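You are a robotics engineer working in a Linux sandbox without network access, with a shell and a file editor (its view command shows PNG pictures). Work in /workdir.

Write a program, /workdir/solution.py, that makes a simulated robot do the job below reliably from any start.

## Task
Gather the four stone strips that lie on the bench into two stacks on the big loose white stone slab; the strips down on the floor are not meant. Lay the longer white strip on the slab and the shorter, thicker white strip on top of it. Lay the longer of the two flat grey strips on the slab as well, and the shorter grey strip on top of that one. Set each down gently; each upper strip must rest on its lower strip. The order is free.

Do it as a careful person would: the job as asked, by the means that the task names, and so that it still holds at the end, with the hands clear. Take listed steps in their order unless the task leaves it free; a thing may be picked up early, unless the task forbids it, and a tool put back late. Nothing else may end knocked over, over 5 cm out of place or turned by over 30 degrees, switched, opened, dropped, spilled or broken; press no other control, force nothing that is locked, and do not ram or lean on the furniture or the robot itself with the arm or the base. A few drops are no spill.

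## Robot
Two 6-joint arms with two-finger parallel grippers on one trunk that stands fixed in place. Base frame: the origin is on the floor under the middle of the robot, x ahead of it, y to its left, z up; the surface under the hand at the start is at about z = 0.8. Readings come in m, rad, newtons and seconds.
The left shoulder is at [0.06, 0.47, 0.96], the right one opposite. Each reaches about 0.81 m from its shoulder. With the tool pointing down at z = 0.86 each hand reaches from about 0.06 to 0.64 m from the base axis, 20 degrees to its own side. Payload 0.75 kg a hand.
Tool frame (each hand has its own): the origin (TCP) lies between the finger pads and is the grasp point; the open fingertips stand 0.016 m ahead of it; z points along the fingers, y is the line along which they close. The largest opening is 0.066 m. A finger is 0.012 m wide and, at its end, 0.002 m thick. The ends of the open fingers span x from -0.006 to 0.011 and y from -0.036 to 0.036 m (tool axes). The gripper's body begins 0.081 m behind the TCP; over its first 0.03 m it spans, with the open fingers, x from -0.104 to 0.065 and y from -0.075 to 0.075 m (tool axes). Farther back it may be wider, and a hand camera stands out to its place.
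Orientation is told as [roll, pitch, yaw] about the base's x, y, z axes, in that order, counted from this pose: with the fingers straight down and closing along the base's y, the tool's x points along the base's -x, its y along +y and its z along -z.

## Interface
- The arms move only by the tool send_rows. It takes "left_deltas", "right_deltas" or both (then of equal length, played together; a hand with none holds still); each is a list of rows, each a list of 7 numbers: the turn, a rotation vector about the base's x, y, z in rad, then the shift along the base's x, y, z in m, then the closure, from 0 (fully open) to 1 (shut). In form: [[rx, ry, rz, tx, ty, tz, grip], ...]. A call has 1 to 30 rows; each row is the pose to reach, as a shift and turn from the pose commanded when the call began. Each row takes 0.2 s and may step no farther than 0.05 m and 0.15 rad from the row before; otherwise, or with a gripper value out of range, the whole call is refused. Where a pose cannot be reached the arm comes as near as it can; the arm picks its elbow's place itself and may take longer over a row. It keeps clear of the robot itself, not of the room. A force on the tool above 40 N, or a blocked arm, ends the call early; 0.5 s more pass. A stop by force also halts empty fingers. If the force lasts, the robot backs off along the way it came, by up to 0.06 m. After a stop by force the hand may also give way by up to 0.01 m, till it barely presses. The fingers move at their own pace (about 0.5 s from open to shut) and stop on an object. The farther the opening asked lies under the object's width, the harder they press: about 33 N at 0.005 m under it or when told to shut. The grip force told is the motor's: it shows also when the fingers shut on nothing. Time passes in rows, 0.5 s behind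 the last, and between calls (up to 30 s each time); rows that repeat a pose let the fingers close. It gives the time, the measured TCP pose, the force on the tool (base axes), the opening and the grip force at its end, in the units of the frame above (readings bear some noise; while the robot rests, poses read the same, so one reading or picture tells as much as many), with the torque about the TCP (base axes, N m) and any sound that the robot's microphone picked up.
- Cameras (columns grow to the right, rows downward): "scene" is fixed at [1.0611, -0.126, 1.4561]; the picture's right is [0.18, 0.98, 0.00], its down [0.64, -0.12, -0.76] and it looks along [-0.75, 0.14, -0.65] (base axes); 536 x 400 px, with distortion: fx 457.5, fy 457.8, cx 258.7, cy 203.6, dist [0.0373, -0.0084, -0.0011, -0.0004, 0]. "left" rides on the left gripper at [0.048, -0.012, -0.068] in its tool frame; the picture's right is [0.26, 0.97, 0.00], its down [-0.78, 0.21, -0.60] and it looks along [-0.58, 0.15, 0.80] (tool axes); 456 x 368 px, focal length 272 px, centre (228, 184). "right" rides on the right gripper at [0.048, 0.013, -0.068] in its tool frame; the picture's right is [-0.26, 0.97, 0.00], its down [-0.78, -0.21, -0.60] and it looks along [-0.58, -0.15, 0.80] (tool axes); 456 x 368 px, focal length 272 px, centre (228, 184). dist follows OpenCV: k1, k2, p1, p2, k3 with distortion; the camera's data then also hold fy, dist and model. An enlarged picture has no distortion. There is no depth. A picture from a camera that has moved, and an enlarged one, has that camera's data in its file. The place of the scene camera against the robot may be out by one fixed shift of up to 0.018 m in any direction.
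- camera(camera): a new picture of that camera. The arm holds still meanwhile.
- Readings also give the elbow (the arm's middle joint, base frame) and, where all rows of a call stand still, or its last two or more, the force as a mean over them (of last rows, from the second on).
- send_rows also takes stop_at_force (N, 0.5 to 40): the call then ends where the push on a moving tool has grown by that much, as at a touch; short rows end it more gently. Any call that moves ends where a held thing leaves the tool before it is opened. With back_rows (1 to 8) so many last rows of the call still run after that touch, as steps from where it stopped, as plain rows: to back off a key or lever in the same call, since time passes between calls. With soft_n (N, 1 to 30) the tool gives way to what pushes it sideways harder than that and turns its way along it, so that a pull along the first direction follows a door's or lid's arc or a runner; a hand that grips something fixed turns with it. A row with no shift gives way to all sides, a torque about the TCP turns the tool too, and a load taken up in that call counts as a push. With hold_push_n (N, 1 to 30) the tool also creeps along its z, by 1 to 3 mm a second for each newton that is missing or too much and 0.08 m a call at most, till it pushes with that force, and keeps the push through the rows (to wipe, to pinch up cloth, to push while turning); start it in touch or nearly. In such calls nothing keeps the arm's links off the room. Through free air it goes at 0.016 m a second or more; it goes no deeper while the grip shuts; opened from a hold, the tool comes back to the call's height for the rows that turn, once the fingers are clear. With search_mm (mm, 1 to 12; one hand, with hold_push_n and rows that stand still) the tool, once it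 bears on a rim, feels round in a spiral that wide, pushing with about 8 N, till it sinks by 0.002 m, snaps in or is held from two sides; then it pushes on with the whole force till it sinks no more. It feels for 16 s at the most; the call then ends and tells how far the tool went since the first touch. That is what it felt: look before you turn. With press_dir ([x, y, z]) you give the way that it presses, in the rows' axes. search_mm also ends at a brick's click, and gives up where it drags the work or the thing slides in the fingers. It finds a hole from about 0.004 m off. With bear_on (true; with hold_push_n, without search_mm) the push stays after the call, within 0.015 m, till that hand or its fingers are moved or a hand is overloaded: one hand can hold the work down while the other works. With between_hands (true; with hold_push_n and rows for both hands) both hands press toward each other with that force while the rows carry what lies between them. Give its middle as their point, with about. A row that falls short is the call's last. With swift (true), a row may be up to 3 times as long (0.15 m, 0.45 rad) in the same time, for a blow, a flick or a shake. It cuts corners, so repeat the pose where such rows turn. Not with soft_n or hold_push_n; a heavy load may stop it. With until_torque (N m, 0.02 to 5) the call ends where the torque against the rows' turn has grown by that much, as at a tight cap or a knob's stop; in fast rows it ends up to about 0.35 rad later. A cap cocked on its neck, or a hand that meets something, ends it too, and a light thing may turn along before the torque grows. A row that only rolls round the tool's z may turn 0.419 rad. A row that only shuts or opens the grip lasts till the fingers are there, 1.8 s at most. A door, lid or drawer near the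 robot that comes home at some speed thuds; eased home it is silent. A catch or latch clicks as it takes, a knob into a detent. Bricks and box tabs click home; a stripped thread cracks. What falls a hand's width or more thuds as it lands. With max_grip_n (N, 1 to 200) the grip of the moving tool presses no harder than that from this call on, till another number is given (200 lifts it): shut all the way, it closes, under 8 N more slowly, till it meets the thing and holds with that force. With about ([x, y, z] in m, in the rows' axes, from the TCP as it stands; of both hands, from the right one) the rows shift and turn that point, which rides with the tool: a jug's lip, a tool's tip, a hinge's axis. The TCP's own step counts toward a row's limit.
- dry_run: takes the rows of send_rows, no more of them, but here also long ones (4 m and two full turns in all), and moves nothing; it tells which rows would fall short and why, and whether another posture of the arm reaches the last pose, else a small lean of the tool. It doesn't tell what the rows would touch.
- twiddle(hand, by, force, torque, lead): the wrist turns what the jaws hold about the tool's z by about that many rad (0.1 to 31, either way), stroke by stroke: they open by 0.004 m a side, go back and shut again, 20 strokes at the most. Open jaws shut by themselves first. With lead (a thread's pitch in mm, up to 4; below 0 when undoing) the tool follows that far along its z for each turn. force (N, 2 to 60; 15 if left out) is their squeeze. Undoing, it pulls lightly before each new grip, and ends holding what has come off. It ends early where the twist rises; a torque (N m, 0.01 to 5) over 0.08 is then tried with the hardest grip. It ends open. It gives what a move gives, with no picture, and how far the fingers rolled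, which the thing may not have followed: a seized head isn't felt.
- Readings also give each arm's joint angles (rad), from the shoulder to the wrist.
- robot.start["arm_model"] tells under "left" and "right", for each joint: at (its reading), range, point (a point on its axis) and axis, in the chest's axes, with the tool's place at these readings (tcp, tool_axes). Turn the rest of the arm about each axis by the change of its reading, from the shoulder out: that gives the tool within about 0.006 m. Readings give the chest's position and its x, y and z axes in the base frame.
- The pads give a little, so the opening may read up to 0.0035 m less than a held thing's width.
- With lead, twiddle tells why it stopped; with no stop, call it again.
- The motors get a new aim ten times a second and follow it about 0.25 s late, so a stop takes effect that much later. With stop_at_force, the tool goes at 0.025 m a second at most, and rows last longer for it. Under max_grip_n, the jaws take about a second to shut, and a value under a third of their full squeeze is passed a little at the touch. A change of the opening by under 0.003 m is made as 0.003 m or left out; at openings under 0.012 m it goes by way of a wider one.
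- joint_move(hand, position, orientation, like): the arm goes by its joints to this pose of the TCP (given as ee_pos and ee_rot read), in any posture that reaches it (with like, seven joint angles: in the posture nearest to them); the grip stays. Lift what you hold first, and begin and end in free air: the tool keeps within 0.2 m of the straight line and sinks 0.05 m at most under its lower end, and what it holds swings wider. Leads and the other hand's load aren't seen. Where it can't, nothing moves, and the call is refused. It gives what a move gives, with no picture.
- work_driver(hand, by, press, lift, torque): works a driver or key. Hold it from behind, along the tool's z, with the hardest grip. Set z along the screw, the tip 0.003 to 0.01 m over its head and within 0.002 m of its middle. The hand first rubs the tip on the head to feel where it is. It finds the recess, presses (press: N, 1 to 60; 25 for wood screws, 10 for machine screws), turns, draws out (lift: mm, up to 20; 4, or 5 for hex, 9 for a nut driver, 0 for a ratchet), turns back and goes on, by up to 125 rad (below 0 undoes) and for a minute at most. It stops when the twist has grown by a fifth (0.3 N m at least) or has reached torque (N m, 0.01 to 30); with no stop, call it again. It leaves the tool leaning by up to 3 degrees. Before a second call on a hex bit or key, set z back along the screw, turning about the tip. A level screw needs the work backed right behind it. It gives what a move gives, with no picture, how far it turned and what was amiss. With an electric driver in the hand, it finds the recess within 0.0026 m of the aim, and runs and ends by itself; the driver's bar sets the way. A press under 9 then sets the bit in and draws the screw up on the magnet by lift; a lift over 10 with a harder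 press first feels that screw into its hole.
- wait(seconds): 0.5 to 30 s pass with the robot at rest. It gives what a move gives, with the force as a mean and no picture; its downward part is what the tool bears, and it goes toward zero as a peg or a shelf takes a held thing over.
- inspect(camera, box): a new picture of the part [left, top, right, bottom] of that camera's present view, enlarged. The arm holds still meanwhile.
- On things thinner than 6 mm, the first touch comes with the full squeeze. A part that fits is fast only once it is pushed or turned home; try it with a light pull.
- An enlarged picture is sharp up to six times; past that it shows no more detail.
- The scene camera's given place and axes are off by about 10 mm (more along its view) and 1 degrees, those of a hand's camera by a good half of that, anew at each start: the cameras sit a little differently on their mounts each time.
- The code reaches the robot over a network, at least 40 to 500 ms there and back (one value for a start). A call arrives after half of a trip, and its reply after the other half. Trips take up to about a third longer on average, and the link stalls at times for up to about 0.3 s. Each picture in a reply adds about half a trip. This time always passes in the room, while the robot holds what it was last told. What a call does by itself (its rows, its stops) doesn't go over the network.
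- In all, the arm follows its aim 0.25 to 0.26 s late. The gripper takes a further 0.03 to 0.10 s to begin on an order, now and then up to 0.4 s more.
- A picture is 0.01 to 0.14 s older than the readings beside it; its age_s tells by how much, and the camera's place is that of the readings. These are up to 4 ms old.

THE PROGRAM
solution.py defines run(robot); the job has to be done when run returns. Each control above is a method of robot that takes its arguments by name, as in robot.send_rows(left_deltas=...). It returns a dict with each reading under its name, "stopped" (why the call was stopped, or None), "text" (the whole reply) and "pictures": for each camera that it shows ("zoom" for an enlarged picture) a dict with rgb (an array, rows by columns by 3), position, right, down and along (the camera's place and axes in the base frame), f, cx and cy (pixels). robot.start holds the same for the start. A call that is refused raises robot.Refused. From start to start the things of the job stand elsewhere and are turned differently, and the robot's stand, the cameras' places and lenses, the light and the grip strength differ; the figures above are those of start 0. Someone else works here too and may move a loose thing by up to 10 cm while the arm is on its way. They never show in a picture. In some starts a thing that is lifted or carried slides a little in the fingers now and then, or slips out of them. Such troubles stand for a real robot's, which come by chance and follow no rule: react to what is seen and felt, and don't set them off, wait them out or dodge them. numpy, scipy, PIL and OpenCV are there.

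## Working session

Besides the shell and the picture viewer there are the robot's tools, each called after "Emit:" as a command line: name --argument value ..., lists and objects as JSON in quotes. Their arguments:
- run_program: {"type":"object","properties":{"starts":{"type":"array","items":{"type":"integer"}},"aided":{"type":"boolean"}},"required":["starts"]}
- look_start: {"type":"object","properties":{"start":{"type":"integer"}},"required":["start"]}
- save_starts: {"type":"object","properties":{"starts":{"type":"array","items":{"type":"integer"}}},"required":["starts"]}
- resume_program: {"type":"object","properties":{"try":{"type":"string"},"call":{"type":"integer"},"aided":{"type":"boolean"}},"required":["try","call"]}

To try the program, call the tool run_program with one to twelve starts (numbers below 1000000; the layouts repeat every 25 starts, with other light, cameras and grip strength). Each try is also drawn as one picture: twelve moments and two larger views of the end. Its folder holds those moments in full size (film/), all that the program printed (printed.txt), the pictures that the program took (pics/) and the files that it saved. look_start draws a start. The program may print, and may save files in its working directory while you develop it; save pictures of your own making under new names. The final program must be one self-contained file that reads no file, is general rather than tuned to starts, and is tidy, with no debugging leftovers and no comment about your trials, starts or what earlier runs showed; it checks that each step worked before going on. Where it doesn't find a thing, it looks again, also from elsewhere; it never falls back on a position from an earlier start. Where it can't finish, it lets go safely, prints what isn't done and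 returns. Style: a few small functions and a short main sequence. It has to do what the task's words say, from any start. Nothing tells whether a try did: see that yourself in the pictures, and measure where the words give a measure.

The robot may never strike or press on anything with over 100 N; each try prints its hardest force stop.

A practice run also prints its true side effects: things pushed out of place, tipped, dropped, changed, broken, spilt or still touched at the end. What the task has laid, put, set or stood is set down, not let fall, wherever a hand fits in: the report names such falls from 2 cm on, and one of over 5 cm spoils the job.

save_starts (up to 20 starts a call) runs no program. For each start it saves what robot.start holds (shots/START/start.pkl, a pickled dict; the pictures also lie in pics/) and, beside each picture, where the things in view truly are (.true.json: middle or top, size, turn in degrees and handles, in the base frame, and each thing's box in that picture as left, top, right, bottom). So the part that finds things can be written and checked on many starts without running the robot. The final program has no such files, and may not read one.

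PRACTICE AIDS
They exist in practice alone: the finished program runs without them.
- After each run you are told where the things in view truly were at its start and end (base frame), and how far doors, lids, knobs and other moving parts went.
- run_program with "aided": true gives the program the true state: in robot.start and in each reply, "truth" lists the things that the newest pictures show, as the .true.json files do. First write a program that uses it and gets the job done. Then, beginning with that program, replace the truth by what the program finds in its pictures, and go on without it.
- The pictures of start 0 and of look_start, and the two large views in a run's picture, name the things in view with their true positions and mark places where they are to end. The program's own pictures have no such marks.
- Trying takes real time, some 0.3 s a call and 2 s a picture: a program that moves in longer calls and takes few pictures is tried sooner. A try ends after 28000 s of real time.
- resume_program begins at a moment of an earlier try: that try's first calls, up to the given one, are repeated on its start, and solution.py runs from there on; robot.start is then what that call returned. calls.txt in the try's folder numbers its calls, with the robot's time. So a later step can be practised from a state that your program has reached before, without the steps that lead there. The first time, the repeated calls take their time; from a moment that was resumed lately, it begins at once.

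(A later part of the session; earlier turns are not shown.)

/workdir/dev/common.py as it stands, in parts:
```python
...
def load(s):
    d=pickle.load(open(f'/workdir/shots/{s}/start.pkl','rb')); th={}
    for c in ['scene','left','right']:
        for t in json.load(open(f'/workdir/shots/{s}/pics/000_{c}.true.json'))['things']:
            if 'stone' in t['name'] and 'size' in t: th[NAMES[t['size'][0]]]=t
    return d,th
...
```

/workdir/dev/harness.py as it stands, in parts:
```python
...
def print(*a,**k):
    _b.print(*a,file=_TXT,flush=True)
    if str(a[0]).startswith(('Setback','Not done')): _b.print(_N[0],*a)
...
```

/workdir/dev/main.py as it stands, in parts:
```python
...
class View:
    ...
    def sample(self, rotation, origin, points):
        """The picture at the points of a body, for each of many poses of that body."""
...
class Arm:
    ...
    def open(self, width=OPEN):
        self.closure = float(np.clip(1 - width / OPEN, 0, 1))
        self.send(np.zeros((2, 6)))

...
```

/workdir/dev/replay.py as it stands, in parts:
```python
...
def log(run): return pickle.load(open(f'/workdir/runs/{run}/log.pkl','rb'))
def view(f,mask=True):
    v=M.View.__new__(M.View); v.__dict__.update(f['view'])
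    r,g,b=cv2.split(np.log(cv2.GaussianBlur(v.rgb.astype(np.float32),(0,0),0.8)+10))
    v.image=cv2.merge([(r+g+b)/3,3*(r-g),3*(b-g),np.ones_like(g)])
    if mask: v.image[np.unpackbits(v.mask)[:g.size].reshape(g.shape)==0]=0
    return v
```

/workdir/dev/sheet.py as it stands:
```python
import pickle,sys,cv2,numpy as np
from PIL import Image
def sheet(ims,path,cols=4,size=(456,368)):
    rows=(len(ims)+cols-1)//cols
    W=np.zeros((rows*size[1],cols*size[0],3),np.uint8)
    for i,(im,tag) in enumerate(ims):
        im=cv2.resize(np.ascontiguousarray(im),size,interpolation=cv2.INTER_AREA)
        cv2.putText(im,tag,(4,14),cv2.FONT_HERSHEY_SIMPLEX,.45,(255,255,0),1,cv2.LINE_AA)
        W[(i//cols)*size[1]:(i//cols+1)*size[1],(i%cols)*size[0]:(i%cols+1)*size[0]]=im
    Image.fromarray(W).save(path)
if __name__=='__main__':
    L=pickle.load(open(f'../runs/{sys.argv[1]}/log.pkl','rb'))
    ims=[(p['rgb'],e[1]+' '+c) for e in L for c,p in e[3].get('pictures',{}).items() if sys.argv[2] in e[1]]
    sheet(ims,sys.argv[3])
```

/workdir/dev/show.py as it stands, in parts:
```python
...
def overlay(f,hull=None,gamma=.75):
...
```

```bash
cd /workdir/dev; sed -n 420,900p main.py
```

```text
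        if self.tip[2] < BENCH + 0.1:
            self.rise()
        if self.closure > 0:
            self.open()
        rest = np.array([0.23, 0.3 * self.outward, 1.03])
        if np.linalg.norm(self.tip - rest) > 0.04:
            self.go(rest, attitude(0.0), within=0.04)

    def hulls(self):
        """Convex parts that cover the arm and what it holds."""
        link = box([-0.045] * 3, [0.045] * 3)
        wrist, elbow = self.from_tool(-0.2 * UP), self.read("elbow")
        fingers = np.r_[box((-0.01, -0.04, 0), (0.015, 0.04, 0.016)), box((-0.03, -0.06, -0.08), (0.03, 0.06, -0.08))]
        body = box((-0.11, -0.085, -0.18), (0.075, 0.085, -0.07))
        hulls = [self.from_tool(fingers), self.from_tool(body), np.r_[wrist + link, elbow + link], np.r_[elbow + link, self.shoulder + link]]
        if self.grip:
            hulls.append(self.tip + (self.attitude * attitude(0.0, -self.grip.lean)).apply(envelope(self.grip.name, (0.025, 0.012, 0.012))))
        return hulls

    def picture(self):
        self.reply = self.robot.wait(seconds=0.5)
        return self.robot.camera(camera=self.side)["pictures"][self.side]

    def look(self, slack=(0.005, 0.06, 0.06), tilt=(0.0, 0.0)):
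        view = View(self.picture(), self.tip, slack, tilt, self.attitude.apply(self.mount))
        for hull in self.from_tool(finger_outlines(self.read("grip_width"), 2.5)):
            view.hide(hull)
        return view

    def find_mount(self):
        """Finds how far the hand's camera sits off its given place, from where it sees the dark fingers."""
        view, fingers = View(self.picture()), self.from_tool(finger_outlines(self.read("grip_width")))
        a, b = fingers[:, :-1], fingers[:, 1:]
        out = np.cross(b - a, a - view.eye)
        out *= (np.sign((out * (a - fingers.mean(1, keepdims=True))).sum(-1)) / np.linalg.norm(out, axis=-1))[..., None]

        def rate(shifts):
            points = np.linspace(a, b, 12)[1:-1] + np.multiply.outer((-gap, gap), out)[:, None]
            colour = view.sample(np.tile(np.eye(3), (len(shifts), 1, 1)), -shifts, points)
            rise = (colour[:, 1, ..., 0] - colour[:, 0, ..., 0]) * (colour[:, 0, ..., 3] + colour[:, 1, ..., 3] > 1.999)
            return np.tanh(rise).mean((1, 2, 3))

        shifts = scatter(8000, [-0.017] * 3, [0.017] * 3)
        for gap in (0.0015, 0.0005):
            shifts, _ = climb(rate, shifts, lambda x, step: 1.5 * gap * step)
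        self.mount = self.attitude.inv().apply(shifts[0])


# The job

class Job:
    """What is known of the bench, and the steps that change it."""

    def __init__(self, robot):
        self.robot = robot
        self.arms = [Arm(robot, "left"), Arm(robot, "right")]
        self.hands = {}
        self.views, self.slab_colour = [], None
        self.places = {}  # where the scene camera saw each thing last
        self.offset = np.zeros(3)  # where the hands find things, less where the scene camera sees them
        self.lifted = set()
        self.laid = {}  # where a hand set each strip down
        self.first_seen = {}  # where the scene camera saw it right afterwards
        self.checked = set()  # the upper strips that were felt to rest on their lower ones
        self.tries, self.misses, self.alarms = Counter(), Counter(), Counter()

    def felt(self, name):
        """A thing's place as the hands would find it."""
        foot, yaw = self.places[name]
        if name not in self.first_seen:
            return Place(foot + self.offset, yaw)
        laid, then = self.laid[name], self.first_seen[name]
        return Place(foot + (laid.foot - then.foot) * (1, 1, 0), laid.yaw + nearest_way(yaw - then.yaw, 0))

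    def top(self, name):
        return self.places[name].foot[2] + SIZE[name][2]

    def done(self, name):
        if name == SLAB:
            return SLAB in self.places
        if name in UPPERS:
            return name in self.checked
        return name in self.laid and {name, SLAB} <= self.places.keys() and inset(self.places[name].foot, SLAB, self.places[SLAB]) > 0.03

    def note_laid(self, name, place):
        self.laid[name] = place
        if name in UPPERS:
            self.places[name] = atop(RESTS_ON[name], self.places[RESTS_ON[name]])

    def forget(self, name):
        for record in (self.places, self.laid, self.first_seen):
            record.pop(name, None)

    def hide(self, views, names):
        for view, name in product(views, names):
            foot, yaw = self.places[name]
            view.hide(envelope(name, 0.008) @ turn(yaw).T + foot)

    def arm_for(self, name):
        colour = name.split()[1]
        if colour not in self.hands:
            self.hands[colour] = min(self.arms, key=lambda arm: np.linalg.norm(arm.shoulder - self.places[name].foot))
        return self.hands[colour]

    def scene_view(self, zone):
        pixels = View(self.robot.start["pictures"]["scene"]).project(box((NEAR - 0.03, zone[0], BENCH), (FAR, zone[1], BENCH)))
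        size = self.robot.start["pictures"]["scene"]["rgb"].shape[1::-1]
        frame = np.clip([pixels.min(0), pixels.max(0)], 0, size).astype(int).ravel().tolist()
        view = View(self.robot.inspect(camera="scene", box=frame)["pictures"]["zoom"])
        view.zone = zone
        for arm in self.arms:
            for hull in arm.hulls():
                view.hide(hull - self.offset)
        return view

    def find(self, views, name, least=FAINT):
        """Notes the best sighting of the slab or of a single strip; a strip is then hidden in all views."""
        if name == SLAB:
            sightings = [locate(view, name, BENCH, anywhere(view.zone, np.pi), (0.015, 0.007, 0.003), True) for view in views]
        else:
            sightings = [locate(view, name, BENCH, anywhere(view.zone), (0.007, 0.003)) for view in views]
        best = np.argmax([sighting.score for sighting in sightings])
        seen = sightings[best]
        if seen.score < least:
            return False
        self.places[name] = seen.place
        if name != SLAB:
            raised = views[best].at_level(seen.place.foot, self.top(SLAB))
            if inset(raised, SLAB, self.places[SLAB]) > 0:
                self.places[name] = Place(raised, seen.place.yaw)
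            for view in views:
                view.hide(seen.hull, 0)
        return True

    def search(self, names):
        """Looks for things from above, with the hands' cameras, all along the bench."""
        views = []
        for arm in self.arms:
            for y in arm.outward * np.array([0.05, 0.2, 0.35, 0.5]):
                arm.go(np.array([0.25, y, 1.05]), attitude(0.0), within=0.04)
                view = arm.look()
                view.zone, view.eye, view.tip = (y - 0.12, y + 0.12), view.eye - self.offset, view.tip - self.offset
                views.append(view)
            arm.withdraw()
        self.hide(views, self.places.keys() - {SLAB, *names})
        for name in names:
            if self.find(views, name, CLEAR):
                self.misses[name] = 0

    def in_doubt(self, upper):
        """Whether an upper strip that left the hand may lie on its lower one or just beside it."""
        lower = RESTS_ON[upper]
        if upper not in self.lifted or upper in self.laid or not self.done(lower):
            return False
        return (upper not in self.places or self.misses[upper] > 1
                or distance(spine(upper, *self.places[upper]), spine(lower, *self.places[lower])) < 0.06)

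    def look_closer(self, upper):
        """Looks along the lower strip from above; if the upper one isn't beside it, it is taken to be on it."""
        lower, arm = RESTS_ON[upper], self.arm_for(upper)
        view, seen = self.overview(arm, lower, self.felt(lower))
        arm.withdraw()
        if (difference(seen.place, self.laid[lower]) > (0.02, 0.008, 0.1)).any():
            self.laid[lower] = seen.place
        self.first_seen[lower] = self.places[lower]
        self.offset = seen.place.foot - self.places[lower].foot
        view.hide(seen.hull, 0)
        beside = locate(view, upper, self.top(SLAB), around(seen.place, 0.12, 0.12, 1.2, 60000), (0.007, 0.003))
        if beside.score > FAINT:
            self.places[upper] = Place(beside.place.foot - self.offset, beside.place.yaw)
        else:
            self.note_laid(upper, atop(lower, self.laid[lower]))

    def find_strips(self):
        if self.slab_colour is None:
            foot, yaw = self.places[SLAB]
            top = self.views[0].sample(turn(yaw)[None], foot[None], scatter(400, (-0.11, -0.09, 0.015), (0.11, 0.11, 0.015)))[0]
            self.slab_colour = np.median(top[:, :3], 0)
        views = deepcopy(self.views)
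        for view in views:
            view.slab_colour = self.slab_colour
        self.hide(views, self.places.keys() - {SLAB})
        for name in ("long white", "short white", "long grey", "short grey"):
            if name not in self.places:
                self.find(views, name)
        missing = [name for name in RESTS_ON if name not in self.places or self.misses[name] > 1]
        if missing:
            self.search(missing)
        for name in self.laid.keys() & self.places.keys():
            self.first_seen.setdefault(name, self.places[name])
        for upper in filter(self.in_doubt, sorted(UPPERS)):
            self.look_closer(upper)

    def survey(self):
        """Finds everything anew, save the stacks: any change in their looks calls for a new check instead."""
        earlier, self.views = self.views, [self.scene_view(zone) for zone in ZONES]
        self.places = {name: self.places[name] for upper in UPPERS & self.laid.keys() for name in (upper, RESTS_ON[upper])}
        self.checked = {name for name in self.checked if edge_change(earlier[0], self.views[0], name, self.places[name]) < SLIGHT}
        if not self.find(self.views[:1], SLAB):
            self.search([SLAB])
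        if SLAB in self.places:
            self.find_strips()

    def change(self, name):
        """How much a thing has changed since the last survey, as far as the scene camera sees it past the arms."""
        earlier = min(self.views, key=lambda view: abs(np.mean(view.zone) - self.places[name].foot[1]))
        return edge_change(earlier, self.scene_view(earlier.zone), name, self.places[name])

    def lighter(self, name):
        return "white" in name or self.places[name].foot[2] == BENCH

    def choose_seat(self, name, leans):
        """A place on the slab for a lower strip, in easy reach, that leaves room for the other stack."""
        other = next(lower for lower, below in RESTS_ON.items() if below == SLAB and lower != name)
        slab, level = self.felt(SLAB), self.top(SLAB)
        taken = other in self.places and self.places[other].foot[2] > BENCH

        def cost(strip, arm, x, leans):
            foot, yaw = np.insert(x[:, :2], 2, level, 1), x[:, 2]
            line = spine(strip, foot, yaw)
            depth = inset(line, SLAB, slab)
            effort = np.min([50 * arm.strain(foot + 0.04 * UP, yaw, lean) + lean ** 2 for lean in leans], 0)
            return line, (effort + 10 * np.clip(0.03 - depth, 0, None).mean(1) + 30 * np.clip(0.06 - depth[:, 6], 0, None)
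                          + 30 * np.clip(NEAR - line[:, 0, 0], 0, None) + np.linalg.norm(foot - arm.shoulder, axis=1))

        def rate(x):
            arm = self.arm_for(name)
            line, total = cost(name, arm, x[:, :3], leans)
            if taken:
                other_line = spine(other, *self.felt(other))[None]
            else:
                other_line, more = cost(other, next(a for a in self.arms if a is not arm), x[:, 3:], LEANS)
                total = total + more + (x[:, 2] - x[:, 5]) ** 2
            return -total - 30 * np.clip(0.085 - distance(line, other_line), 0, None)

        seeds = scatter(8000, (-0.1, -0.1, -1.1) * 2, (0.1, 0.1, 1.1) * 2) + (*slab.foot[:2], 0) * 2
        seat = climb(rate, seeds, lambda x, step: step * (0.02, 0.02, 0.15, 0.02, 0.02, 0.15), 30)[0][0]
        return Place(np.append(seat[:2], level), seat[2])

    def goal(self, name, leans=LEANS):
        """An upper strip goes where the hand let the lower one go, turned the same way, so that the arm's errors cancel."""
        return atop(RESTS_ON[name], self.felt(RESTS_ON[name])) if name in UPPERS else self.choose_seat(name, leans)

    def hand_pose(self, name, place, lean, height):
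        """Fingertips and attitude that put the pads at a strip's middle, the fingertips this high over its underside."""
        ahead = SIZE[name][2] / 2 * np.tan(lean) * heading(place.yaw)
        return place.foot + ahead + height * UP, attitude(place.yaw, lean)

    def way_round(self, arm, name):
        """A strip's place, with that of its two directions which is easier to take it by and to turn to its goal."""
        (foot, yaw), goal = self.felt(name), self.goal(name)
        ways = [Place(foot, nearest_way(yaw, wanted)) for wanted in (goal.yaw, arm.bearing(foot))]
        return min(ways, key=lambda place: arm.easiest(place, goal)[0] + 0.3 * abs(goal.yaw - place.yaw))

    def overview(self, arm, name, place):
        """Sights a strip from just behind its near end, where an unknown tilt of the hand misleads least."""
        def tip(lean):
            return place.foot - SIZE[name][0] / 2 * heading(place.yaw) + attitude(place.yaw, lean).apply((-0.02, 0, 0.115))

        lean = min(np.radians(np.arange(-20, 26, 5)), key=lambda a: 100 * arm.strain(tip(a), place.yaw, a) + abs(a))
        arm.go(tip(lean), attitude(place.yaw, lean))
        view = arm.look()
        seen = locate(view, name, place.foot[2], around(place, 0.05, 0.045, 0.15, 16000), (0.007, 0.003), self.lighter(name))
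        self.misses[name] = 0 if seen.score > FAINT else self.misses[name] + 1
        if self.misses[name]:
            raise Setback(f"the {name} strip isn't where it was seen")
        return view, seen

    def hover(self, arm, name, seen, lean):
        """Brings the open fingers over a strip's middle, by sight; returns its place, or None if it has been moved."""
        place = seen.place
        arm.open(SIZE[name][1] + 0.024)
        for _ in range(4):
            arm.go(*self.hand_pose(name, place, lean, SIZE[name][2] + 0.025), within=0.005)
            view = arm.look((0.005, 0.04, 0.03), seen.tilt)
            close = locate(view, name, place.foot[2], around(place, 0, 0.018, 0.15), (0.005, 0.002), self.lighter(name), seen.place)
            if close.score < 0.1 * close.share or self.change(name) > SLIGHT:
                return None
            _, across, skew = difference(close.place, place)
            place = close.place
            if across < 0.004 and skew < 0.04:
                break
        return place

    def pick(self, arm, name):
        """Takes a strip by its middle; returns where it lay."""
        _, seen = self.overview(arm, name, self.way_round(arm, name))
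        old_offset, self.offset = self.offset, seen.place.foot - self.places[name].foot
        _, lean = arm.easiest(seen.place, self.goal(name))
        place = self.hover(arm, name, seen, lean)
        if not place:
            self.offset = old_offset
            raise Setback(f"the {name} strip has been moved")
        hang = arm.feel_down(*self.hand_pose(name, place, lean, 0.0))
        if hang > 0.024:
            raise Setback(f"a finger landed on something beside the {name} strip")
        arm.open(0.0)
        if abs(arm.read("grip_width") - SIZE[name][1]) > 0.006:
            raise Setback(f"the fingers didn't shut on the {name} strip")
        arm.grip = Grip(name, lean, max(hang, 0.0))
        self.lifted.add(name)
        self.hide(self.views, [name])
        self.forget(name)
        return place

    def carry(self, arm, start, end):
        """Carries the held strip just clear of all that lies beneath it, and turns it only once it is under way."""
        name, lean, hang = arm.grip
        count = int(max(np.linalg.norm(end.foot - start.foot) / 0.05, abs(end.yaw - start.yaw) / 0.25)) + 1
        shares = np.linspace(0, 1, count + 1)
        feet = start.foot + np.outer(shares, end.foot - start.foot)
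        yaws = start.yaw + np.clip(1.5 * shares - 0.5, 0, 1) * (end.yaw - start.yaw)
        for k, (foot, yaw) in enumerate(zip(feet, yaws)):
            swept = spine(name, feet, yaws)[max(k - 1, 0):k + 2]
            beneath = [self.top(thing) for thing in self.places if inset(swept, thing, self.felt(thing)).max() > -0.04]
            level = max([BENCH + 0.012, *beneath]) + CLEARANCE
            arm.go(*self.hand_pose(name, Place(np.append(foot[:2], level), yaw), lean, hang), 0.015, within=0.008)

    def touch_down(self, arm, goal):
        """Lowers the held strip until it rests, again if it is off to one side; false if it doesn't rest at the goal's level."""
        name, lean, hang = arm.grip
        tip, rotation = self.hand_pose(name, goal, lean, hang)
        for _ in range(3):
            arm.go(tip + CLEARANCE * UP, rotation, 0.01, within=0.008)
            if not -hang - 0.006 < arm.feel_down(tip, rotation) < 0.012:
                return False
            if name not in UPPERS or difference(Place(arm.tip, goal.yaw), Place(tip, goal.yaw))[1] < 0.003:
                break
        self.note_laid(name, Place(goal.foot + (arm.tip - tip) * (1, 1, 0), goal.yaw))
        return True

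    def lay(self, name):
        """Lays a strip on what it is to rest on; takes it back if that is no longer there."""
        arm, below = self.arm_for(name), RESTS_ON[name]
        origin = self.pick(arm, name)
        goal = self.goal(name, [arm.grip.lean])
        self.carry(arm, origin, goal)
        if (self.alarms[name] < 2 and self.change(below) > MARKED) or not self.touch_down(arm, goal):
            self.alarms[name] += 1
            self.carry(arm, goal, origin)
            raise Setback(f"the place for the {name} strip has changed")
        arm.let_go()

    def check(self, upper):
        """Feels with shut fingers whether an upper strip's top is as high as on its lower one."""
        arm, place = self.arm_for(upper), self.laid[upper]
        tip, rotation = self.hand_pose(upper, place, arm.easiest(place)[1], SIZE[upper][2])
        arm.go(tip + 0.08 * UP, rotation)
        arm.open(0.0)
        arm.go(tip + CLEARANCE * UP, rotation, within=0.005)
        gap = arm.feel_down(tip, rotation)
        arm.rise()
        if not -0.005 < gap < 0.009:
            self.forget(upper)
            raise Setback(f"the {upper} strip isn't on the {RESTS_ON[upper]} strip")
        self.checked.add(upper)

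    def advance(self, name):
        self.tries[name] += 1
        if name in UPPERS and name in self.laid:
            self.check(name)
        else:
            self.lay(name)

    def clear_hands(self):
        for arm in self.arms:
            arm.withdraw()
            if arm.mount is None:
                arm.find_mount()

    def next_strip(self):
        return next((name for name, below in RESTS_ON.items()
                     if name in self.places and self.done(below) and not self.done(name) and self.tries[name] < TRIES), None)


def run(robot):
    job = Job(robot)
    for _ in range(5 * TRIES):
        try:
            job.clear_hands()
            job.survey()
            if not job.next_strip():
                break
            job.advance(job.next_strip())
        except Setback as setback:
            print(f"Setback: {setback}.")
    for name, below in RESTS_ON.items():
        if not job.done(name):
            print(f"Not done: the {name} strip doesn't rest on the {below}{'' if below == SLAB else ' strip'}.")
```

```bash
cd /workdir/dev; for f in harness.py inject_drop.py offline.py score.py show.py t9.py t10.py t11.py; do echo "=== $f"; cat $f; done; ls /workdir /workdir/runs | head -100
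```

```text
=== harness.py


# ---- practice harness (not part of the final program)
import pickle as _pickle, time as _time, traceback as _tb, sys as _sys
np.set_printoptions(suppress=True, linewidth=220, precision=4)
import builtins as _b
_TXT=open('log.txt','w')
def print(*a,**k):
    _b.print(*a,file=_TXT,flush=True)
    if str(a[0]).startswith(('Setback','Not done')): _b.print(_N[0],*a)
_LOG=[]; _FITS=[]; _TRUTH={}; _OTHER={}; _N=[0]
_NAMES={.297:'long white',.239:'short white',.301:'long grey',.201:'short grey',.315:'slab'}
def _note(r):
    for t in r.get('truth',[]) or []:
        if 'stone' in t['name'] and t.get('size') and t['size'][0] in _NAMES:
            n=_NAMES[t['size'][0]]; o=_TRUTH.get(n); _TRUTH[n]=t
            if o and (np.abs(np.subtract(o['centre'],t['centre'])).max()>.0025 or abs(o['yaw']-t['yaw'])>1.5 or abs(o['tilt']-t['tilt'])>1.5):
                print('      TRUTH',n,t['centre'],t['yaw'],'tilt',t['tilt'],t['foot_top_z'])
class _Robot:
    def __init__(s,r): s._r=r; s.start=r.start; s.Refused=r.Refused; _note(r.start)
    def __getattr__(s,name):
        def f(**kw):
            r=getattr(s._r,name)(**kw); _N[0]+=1; _note(r)
            _LOG.append((name,_where(),kw,r)); return r
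        return f
def _where():
    f=_sys._getframe(); out=[]
    while f:
        n=f.f_code.co_name
        if not n.startswith(('_','<')) and n not in('f','run','send','lay','clear_hands','advance','find_strips') and f.f_globals is globals(): out.append(n)
        f=f.f_back
    return '.'.join(out[::-1])
_vinit=View.__init__
def _init(s,picture,*a,**k): _vinit(s,picture,*a,**k); s.rgb=picture['rgb']; s.call=_N[0]
View.__init__=_init
_locate=locate
def locate(view,name,level,seeds,gaps,*a,**k):
    t=_time.process_time(); r=_locate(view,name,level,seeds,gaps,*a,**k); parts=[name]
    st={k_:v for k_,v in view.__dict__.items() if k_!='image'}; st['mask']=np.packbits(view.image[...,3]>0)
    _FITS.append(dict(where=_where(),view=st,parts=parts,level=level,seeds=(seeds.min(0),seeds.max(0),len(seeds)),gaps=gaps,a=[tuple(x) if isinstance(x,tuple) else x for x in a],k={i:(tuple(x) if isinstance(x,tuple) else x) for i,x in k.items()},place=tuple(r.place),score=r.score,share=r.share,tilt=r.tilt,hull=r.hull,truth=dict(_TRUTH)))
    if 'survey' not in _where() or 'closer' in _where():
        print(f'   fit#{len(_FITS)-1} {_where()} {parts} {r.place.foot} yaw {np.degrees(r.place.yaw):.1f} score {r.score:.2f}/{r.share:.2f} tilt {np.degrees(r.tilt).round(1)} {_time.process_time()-t:.1f}s')
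    return r
_move=Arm.move
def _mv(s,tip,rot,*a,**k):
    w=_where(); r=_move(s,tip,rot,*a,**k); e=-s.way_to(tip,rot)*1e3
    print(f'{_N[0]:3d} {s.side} {w:28s} tip {s.tip} yaw {np.degrees(s.read("ee_rot")[2]):.1f} err {e[:3].round(0)} {((s.tip-tip)*1e3).round(1)} F {s.read("contact_force")} w {s.read("grip_width")} {"" if r else s.reply["stopped"]}'); return r
Arm.move=_mv
_survey=Job.survey
def _sv(s):
    n=len(_FITS); _survey(s); best={}
    for f in _FITS[n:]: best.setdefault('+'.join(f['parts'])+('@' if 'search' in f['where'] else ''),[]).append(round(float(f['score']),2))
    print(_N[0],'SURVEY',best,'checked',s.checked)
    for n,p in s.places.items():
        t=_TRUTH.get(n); print(f'      {n:12s} {p.foot} {np.degrees(p.yaw):.1f}',(f"truth {t['centre']} {t['yaw']} tilt {t['tilt']}" if t else ''))
Job.survey=_sv
_un=Job.change
def _u(s,n):
    r=_un(s,n); print('   CHANGE',n,round(float(r),2),'call',_N[0]); return r
Job.change=_u
_pick=Job.pick
def _pk(s,arm,name):
    print('=== PICK',name); r=_pick(s,arm,name); print('    grip',arm.grip,'offset',s.offset,'mount',arm.mount); return r
Job.pick=_pk
_run=run
def run(robot):
    try: _run(_Robot(robot))
    except Exception: _tb.print_exc(file=_sys.stdout)
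    finally: _pickle.dump((_LOG,_FITS),open('log.pkl','wb'))
=== inject_drop.py

# ---- practice only: lets each strip go once on its way, to try the recovery
_carry=Job.carry; _DROPPED=set(); _RNG=[None]
def _cy(s,arm,start,end):
    name=arm.grip.name
    if _RNG[0] is None: _RNG[0]=np.random.default_rng(int(abs(s.robot.start['pictures']['scene']['position'][0])*1e6)+SALT)
    if name in _DROPPED or name not in WHICH: return _carry(s,arm,start,end)
    _DROPPED.add(name); count=int(max(np.linalg.norm(end.foot-start.foot)/.05,abs(end.yaw-start.yaw)/.25))+1
    at=_RNG[0].integers(max(1,int(FROM*count)),count+1); k=[0]; go=arm.go
    def g(*a,**kw):
        go(*a,**kw)
        if k[0]==at:
            print(f'Setback: TEST DROP of {name} at step {at} of {count}')
            arm.grip=None; arm.open(SIZE[name][1]+.012); arm.open(0.0); raise Setback(f'the {name} strip slipped out of the fingers')
        k[0]+=1
    arm.go=g
    try: _carry(s,arm,start,end)
    finally: del arm.go
Job.carry=_cy
=== offline.py
import pickle,json,glob,os,numpy as np,cv2,main as M
np.set_printoptions(suppress=True,linewidth=220,precision=3)
N={.297:'long white',.239:'short white',.301:'long grey',.201:'short grey',.315:'slab'}
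def truth(things): return {N[t['size'][0]]:t for t in things if 'stone' in t['name'] and t.get('size') and t['size'][0] in N}
class Shot:
    "zooms made from the start picture"
    def __init__(s,n):
        s.start=pickle.load(open(f'/workdir/shots/{n}/start.pkl','rb')); s.truth=truth(json.load(open(f'/workdir/shots/{n}/pics/000_scene.true.json'))['things'])
    def inspect(s,camera,box):
        p=s.start['pictures']['scene']; K=np.array([[p['f'],0,p['cx']],[0,p['fy'],p['cy']],[0,0,1]])
        l,t,r,b=box; z=min(536/(r-l),396/(b-t)); f=p['f']*z; cx=268-((l+r)/2-p['cx'])*z; cy=198-((t+b)/2-p['cy'])*z
        m=cv2.initUndistortRectifyMap(K,p['dist'],None,np.array([[f,0,cx],[0,f,cy],[0,0,1]]),(536,396),cv2.CV_32FC1)
        return {'pictures':{'zoom':dict(p,f=f,cx=cx,cy=cy,rgb=cv2.remap(p['rgb'],*m,cv2.INTER_CUBIC))}}
class Real:
    "zooms as the robot gave them"
    def __init__(s,run):
        d=f'/workdir/runs/{run}'
        if os.path.exists(d+'/survey.pkl'): s.start,L=pickle.load(open(d+'/survey.pkl','rb'))
        else:
            n=run.split('start')[1]; L=[(a,c,r) for a,b,c,r in pickle.load(open(d+'/log.pkl','rb'))[0]]; s.start=dict(L[0][2]); s.start.update(pickle.load(open('/workdir/shots/0/start.pkl','rb')))
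            j=json.load(open(d+'/pics/000_scene.json')) if os.path.exists(d+'/pics/000_scene.json') else None
        s.z=[r for n,kw,r in L if n=='inspect'][:3]; s.i=0; s.truth={}
        for r in s.z: s.truth.update(truth(r['truth']))
        first=[n for n,kw,r in L].index('inspect'); s.after=[r for n,kw,r in L[:first] if 'left_ee_rot' in r][-1]
    def inspect(s,camera,box): s.i+=1; return s.z[(s.i-1)%3]
def job(k):
    R=Shot(k) if str(k).isdigit() else Real(k); J=M.Job(R)
    if hasattr(R,'after'):
        for a in J.arms: a.reply=R.after
    return R,J
SHOTS=sorted(int(d) for d in os.listdir('/workdir/shots'))
REAL=[d.split('/')[-1] for d in sorted(glob.glob('/workdir/runs/012*'))]+[f'011_start{s}' for s in(25,26,28,29,30)]+[f'010_start{s}' for s in(9,11,12,14,15,17,18)]+[f'009_start{s}' for s in(3,4,5,6,7,8)]+[f'008_start{s}' for s in(1,10,13,19)]+[f'007_start{s}' for s in(0,2,16)]
=== score.py
# score.py RUNPREFIX : end state from the logged truth, top forces, probe effects
import pickle,sys,glob,numpy as np
N={.297:'long white',.239:'short white',.301:'long grey',.201:'short grey',.315:'slab'}
for d in sorted(glob.glob(f'../runs/{sys.argv[1]}*')):
    L,F=pickle.load(open(d+'/log.pkl','rb')); T={}; out=[]; before=None; fmax=0; probes=[]
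    for name,where,kw,r in L:
        if where.startswith('check') and before is None: before=dict(T)
        for t in r.get('truth',[]) or []:
            if 'stone' in t['name'] and t.get('size') and t['size'][0] in N: T[N[t['size'][0]]]=t
        if not where.startswith('check') and before:
            probes.append(max(np.linalg.norm(np.subtract(T[n]['centre'],before[n]['centre'])) for n in before)*1e3); before=None
        if name=='send_rows': fmax=max(fmax,r[('left' if 'left_deltas' in kw else 'right')+'_contact_force'][2])
    for c in('grey','white'):
        a,b=T['long '+c],T['short '+c]; y=np.radians(a['yaw']); v=np.subtract(b['centre'],a['centre'])*1e3
        out.append(f"{c}: along {v[0]*np.cos(y)+v[1]*np.sin(y):4.0f} across {-v[0]*np.sin(y)+v[1]*np.cos(y):3.0f} dz {v[2]:3.0f} skew {(b['yaw']-a['yaw']+90)%180-90:3.0f}")
    print(d[8:],' | '.join(out),'| Fz max',fmax,'| probe shifts',np.round(probes,0))
=== show.py
# show.py RUN [filter|ids] : sheet of fits with the fitted outlines
import pickle,sys,cv2,numpy as np
from sheet import sheet
def overlay(f,hull=None,gamma=.75):
    v=f['view']; im=(255*(v['rgb']/255.)**gamma).astype(np.uint8); m=np.unpackbits(v['mask'])[:im.shape[0]*im.shape[1]].reshape(im.shape[:2])
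    im[m==0]=im[m==0]//2+np.uint8([0,40,0])
    H=f['hull'] if hull is None else hull; n=5 if f['parts'][0]=='slab' else 4
    for k in range(len(H)//n):
        X=H[k*n:k*n+n]; Y=np.concatenate([np.linspace(a,b,30) for a,b in zip(X,np.roll(X,-1,0))]); u=(Y-v['eye'])@v['matrix'].T; ok=u[:,2]>.01; uv=u[:,:2]/np.maximum(u[:,2:],.01)
        for i,(a,b,o) in enumerate(zip(uv[:-1],uv[1:],ok[:-1]&ok[1:])):
            if o and i%2==0 and np.abs(a).max()<2000 and np.abs(b).max()<2000: cv2.line(im,tuple(np.int32(a*16)),tuple(np.int32(b*16)),(255,0,0) if k%2 else (0,200,255),1,cv2.LINE_AA,4)
    return im
def fits(run): return pickle.load(open(f'/workdir/runs/{run}/log.pkl','rb'))[1]
if __name__=='__main__':
    ims=[]
    for run in sys.argv[1].split(','):
        for i,f in enumerate(fits(run)):
            if any((a.isdigit() and int(a)==i) or (not a.isdigit() and a in f['where']) for a in sys.argv[2:]):
                ims.append((overlay(f),f"{run[9:]}#{i} {f['where'][:14]} {f['parts'][-1]} {f['score']:.2f}/{f['share']:.2f}"))
    print(len(ims)); sheet(ims[:20],'/tmp/a.png',4)
=== t9.py
# colours of the true things
from offline import *
from main import *
from multiprocessing import Pool
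cv2.setNumThreads(1)
def one(k):
    R,J=job(k); views=[J.scene_view(z) for z in ZONES]; out={}; off=np.zeros(3)
    for n in ['slab','long white','short white','long grey','short grey']:
        t=R.truth.get(n)
        if not t: continue
        P=Place(np.append(t['centre'][:2],.8)+off,np.radians(t['yaw'])); best=None
        for v in views:
            if not v.zone[0]-.05<P.foot[1]<v.zone[1]+.05: continue
            r=locate(v,n,.8,around(P,*((.05,.05,.06) if n=='slab' else (.02,.018,.06)),3000),(.007,.003),n=='slab')
            if best is None or r.score>best[0].score: best=r,v
        r,v=best
        if n=='slab': off=r.place.foot-P.foot; pts=scatter(400,(-.11,-.09,.015),(.11,.11,.015))
        else: pts=np.linspace(-.45,.45,24)[:,None]*(SIZE[n][0],0,0)+SIZE[n][2]*UP
        c=v.sample(turn(r.place.yaw)[None],r.place.foot[None],pts)[0]; c=c[c[:,3]>.999,:3]
        if n!='slab':
            side=np.r_[pts*(1,1,0)+(0,SIZE[n][1]/2+.03,0),pts*(1,1,0)-(0,SIZE[n][1]/2+.03,0)]
            b=v.sample(turn(r.place.yaw)[None],r.place.foot[None],side)[0]; b=b[b[:,3]>.999,:3]
        else: b=c
        if len(c) and len(b): out[n]=dict(score=r.score,share=r.share,place=tuple(r.place),col=np.median(c,0),sd=c.std(0),bench=np.median(b,0))
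    return k,out
if __name__=='__main__':
    with Pool(2) as p: D=dict(p.map(one,REAL+SHOTS))
    pickle.dump(D,open('colours.pkl','wb'))
=== t10.py
import pickle,numpy as np
np.set_printoptions(suppress=True,linewidth=220,precision=2)
D=pickle.load(open('/workdir/dev/colours.pkl','rb'))
for n in ['slab','long white','short white','long grey','short grey']:
    R=[(k,d[n]['score'],d[n]['share'],*(d[n]['col']-(d['slab']['col'] if n!='slab' else 0)),*d[n]['sd'],*(d[n]['col']-d[n]['bench'])) for k,d in D.items() if n in d]
    A=np.array([r[1:] for r in R]); print(n,len(A),' score share | col-slab | sd | col-bench'); 
    for q in(0,2,10,50,90,98,100): print('  ',q,np.percentile(A,q,0))
    print('   lowest score',[(R[i][0],round(float(A[i,0]),2),round(float(A[i,1]),2)) for i in np.argsort(A[:,0])[:8]])
    print('   darkest',[(R[i][0],A[i,2:5]) for i in np.argsort(A[:,2])[:4]],'lightest',[(R[i][0],A[i,2:5]) for i in np.argsort(-A[:,2])[:4]])
=== t11.py
from offline import *
from main import *
np.set_printoptions(precision=2)
D=pickle.load(open('colours.pkl','rb')); R_={}
def bench(v,q):
    c=v.sample(np.eye(3)[None],np.zeros((1,3)),scatter(600,(.3,v.zone[0],.8),(.6,v.zone[1],.8)))[0]; c=c[c[:,3]>.999,:3]
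    return np.median(c[c[:,0]<=np.percentile(c[:,0],q)],0)
for k,d in D.items():
    R,J=job(k); views=[J.scene_view(z) for z in ZONES]
    for n in RESTS_ON:
        if n not in d or d[n]['col'][0]-d['slab']['col'][0]<-.6: continue
        foot,yaw=d[n]['place']
        for v in views:
            if not v.zone[0]<foot[1]<v.zone[1]: continue
            pts=np.linspace(-.45,.45,24).reshape(6,4,1)*(SIZE[n][0],0,0)+SIZE[n][2]*UP
            c=v.sample(turn(yaw)[None],foot[None],pts)[0].mean(1); c=c[c[:,3]>.999,:3]
            for q in(60,100): R_.setdefault((n.split()[1],q),[]).extend(c-bench(v,q))
for key,A in R_.items():
    print(key,len(A))
    for q in(.3,2,10,50,90,98,99.7): print('  ',q,np.percentile(A,q,0))
/workdir:
dev
pics
runs
shots
solution.py
start0

/workdir/runs:
002_start0
003_start0
003_start1
003_start3
004_start0
004_start16
005_start0
005_start16
006_start0
006_start16
006_start2
006_start7
007_start0
007_start16
007_start2
007_start7
008_start1
008_start10
008_start13
008_start19
008_start5
008_start7
009_start3
009_start4
009_start5
009_start6
009_start7
009_start8
010_start11
010_start12
010_start14
010_start15
010_start17
010_start18
010_start9
011_start25
011_start26
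011_start27
011_start28
011_start29
011_start30
012_start27
012_start31
012_start32
012_start33
012_start34
012_start35
012_start36
012_start37
012_start38
012_start39
012_start40
012_start41
```

```bash
cd /workdir/dev; cp main.py main_v6.py; cat replay.py; cat > t12.py <<'E'
# colours of strips in the hands' cameras, against the view's median
import pickle,glob,numpy as np
from main import *
from replay import *
np.set_printoptions(suppress=True,linewidth=220,precision=2)
R={}
for d in sorted(glob.glob('../runs/0[01][0-9]*')):
    if int(d[8:11])<7 or int(d[8:11])>11: continue
    L,F=pickle.load(open(d+'/log.pkl','rb'))
    for f in F:
        if not ('overview' in f['where'] or 'search' in f['where']) or f['score']<.25 or f['level']>.801: continue
        n=f['parts'][0]
        if n=='slab' or '011_start27' in d: continue
        v=view(f); H=f['hull'][4:]; a,b=(H[1]+H[2])/2,(H[0]+H[3])/2
        pts=np.linspace(a,b,28)[2:-2].reshape(6,4,3)
        c=v.sample(np.eye(3)[None],np.zeros((1,3)),pts)[0].mean(1); c=c[c[:,3]>.999,:3]
        med=np.median(v.image[v.image[...,3]>0,:3],0)
        R.setdefault((n.split()[1],'search' if 'search' in f['where'] else 'over'),[]).append(np.median(c,0)-med)
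for k,A in R.items():
    print(k,len(A))
    for q in(0,10,50,90,100): print('  ',q,np.percentile(A,q,0))
E
export OMP_NUM_THREADS=1 OPENBLAS_NUM_THREADS=1; python t12.py
```

```text
import pickle,numpy as np,cv2,main as M
np.set_printoptions(suppress=True,linewidth=220,precision=3)
def log(run): return pickle.load(open(f'/workdir/runs/{run}/log.pkl','rb'))
def view(f,mask=True):
    v=M.View.__new__(M.View); v.__dict__.update(f['view'])
    r,g,b=cv2.split(np.log(cv2.GaussianBlur(v.rgb.astype(np.float32),(0,0),0.8)+10))
    v.image=cv2.merge([(r+g+b)/3,3*(r-g),3*(b-g),np.ones_like(g)])
    if mask: v.image[np.unpackbits(v.mask)[:g.size].reshape(g.shape)==0]=0
    return v
('grey', 'over') 79
   0 [ 0.05  0.04 -0.02]
   10 [ 0.14  0.06 -0.01]
   50 [0.23 0.07 0.02]
   90 [0.36 0.08 0.04]
   100 [0.42 0.09 0.09]
('white', 'over') 79
   0 [ 0.43  0.   -0.49]
   10 [ 0.51  0.01 -0.2 ]
   50 [ 0.6   0.04 -0.05]
   90 [0.74 0.07 0.03]
   100 [0.83 0.2  0.04]
('grey', 'search') 52
   0 [-0.57 -0.04 -1.4 ]
   10 [-0.51 -0.03 -1.2 ]
   50 [-0.39  0.01 -0.13]
   90 [ 0.22  0.31 -0.01]
   100 [0.29 0.36 0.11]
('white', 'search') 70
   0 [-0.58 -0.86 -1.76]
   10 [-0.55 -0.14 -1.16]
   50 [-0.12  0.05 -0.12]
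   90 [ 0.52  0.1  -0.03]
   100 [ 0.53  0.35 -0.02]
```

```bash
cd /workdir/dev; cat > t13.py <<'E'
import pickle,glob,numpy as np
from main import *
from replay import *
from show import overlay
from sheet import sheet
np.set_printoptions(suppress=True,linewidth=220,precision=2)
ims=[]
for d in sorted(glob.glob('../runs/0[01][0-9]*')):
    if int(d[8:11])<7 or int(d[8:11])>11: continue
    L,F=pickle.load(open(d+'/log.pkl','rb')); S=[(i,f) for i,f in enumerate(F) if 'search' in f['where']]
    if S: print(d,len(S),[(i,f['parts'][0],round(float(f['score']),2)) for i,f in S if f['score']>.25][:14])
    for i,f in S[:16]:
        if f['score']>.25: ims.append((overlay(f),f"{d[12:]}#{i} {f['parts'][0]} {f['score']:.2f}"))
sheet(ims[:20],'/tmp/a.png',4)
E
export OMP_NUM_THREADS=1 OPENBLAS_NUM_THREADS=1; python t13.py
```

```text
../runs/011_start25 88 [(450, 'long grey', 0.27), (451, 'long grey', 0.26), (452, 'long grey', 0.3), (453, 'long grey', 0.31), (457, 'long grey', 0.3), (473, 'long grey', 0.26), (474, 'long grey', 0.26), (475, 'long grey', 0.3), (476, 'long grey', 0.32), (480, 'long grey', 0.26), (495, 'long grey', 0.26), (496, 'long grey', 0.26), (497, 'long grey', 0.31), (498, 'long grey', 0.3)]
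../runs/011_start26 96 [(85, 'short white', 0.26), (86, 'short white', 0.32), (87, 'short white', 0.51), (88, 'short white', 0.51), (91, 'short white', 0.29), (92, 'short white', 0.28), (102, 'short white', 0.29), (103, 'short white', 0.42), (104, 'short white', 0.4), (105, 'short white', 0.38), (108, 'short white', 0.29), (109, 'short white', 0.28), (120, 'short white', 0.41), (121, 'short white', 0.51)]
../runs/011_start27 8 [(29, 'long grey', 0.33), (30, 'long grey', 0.29), (31, 'long grey', 0.3), (33, 'long grey', 0.45), (35, 'long grey', 0.27)]
```

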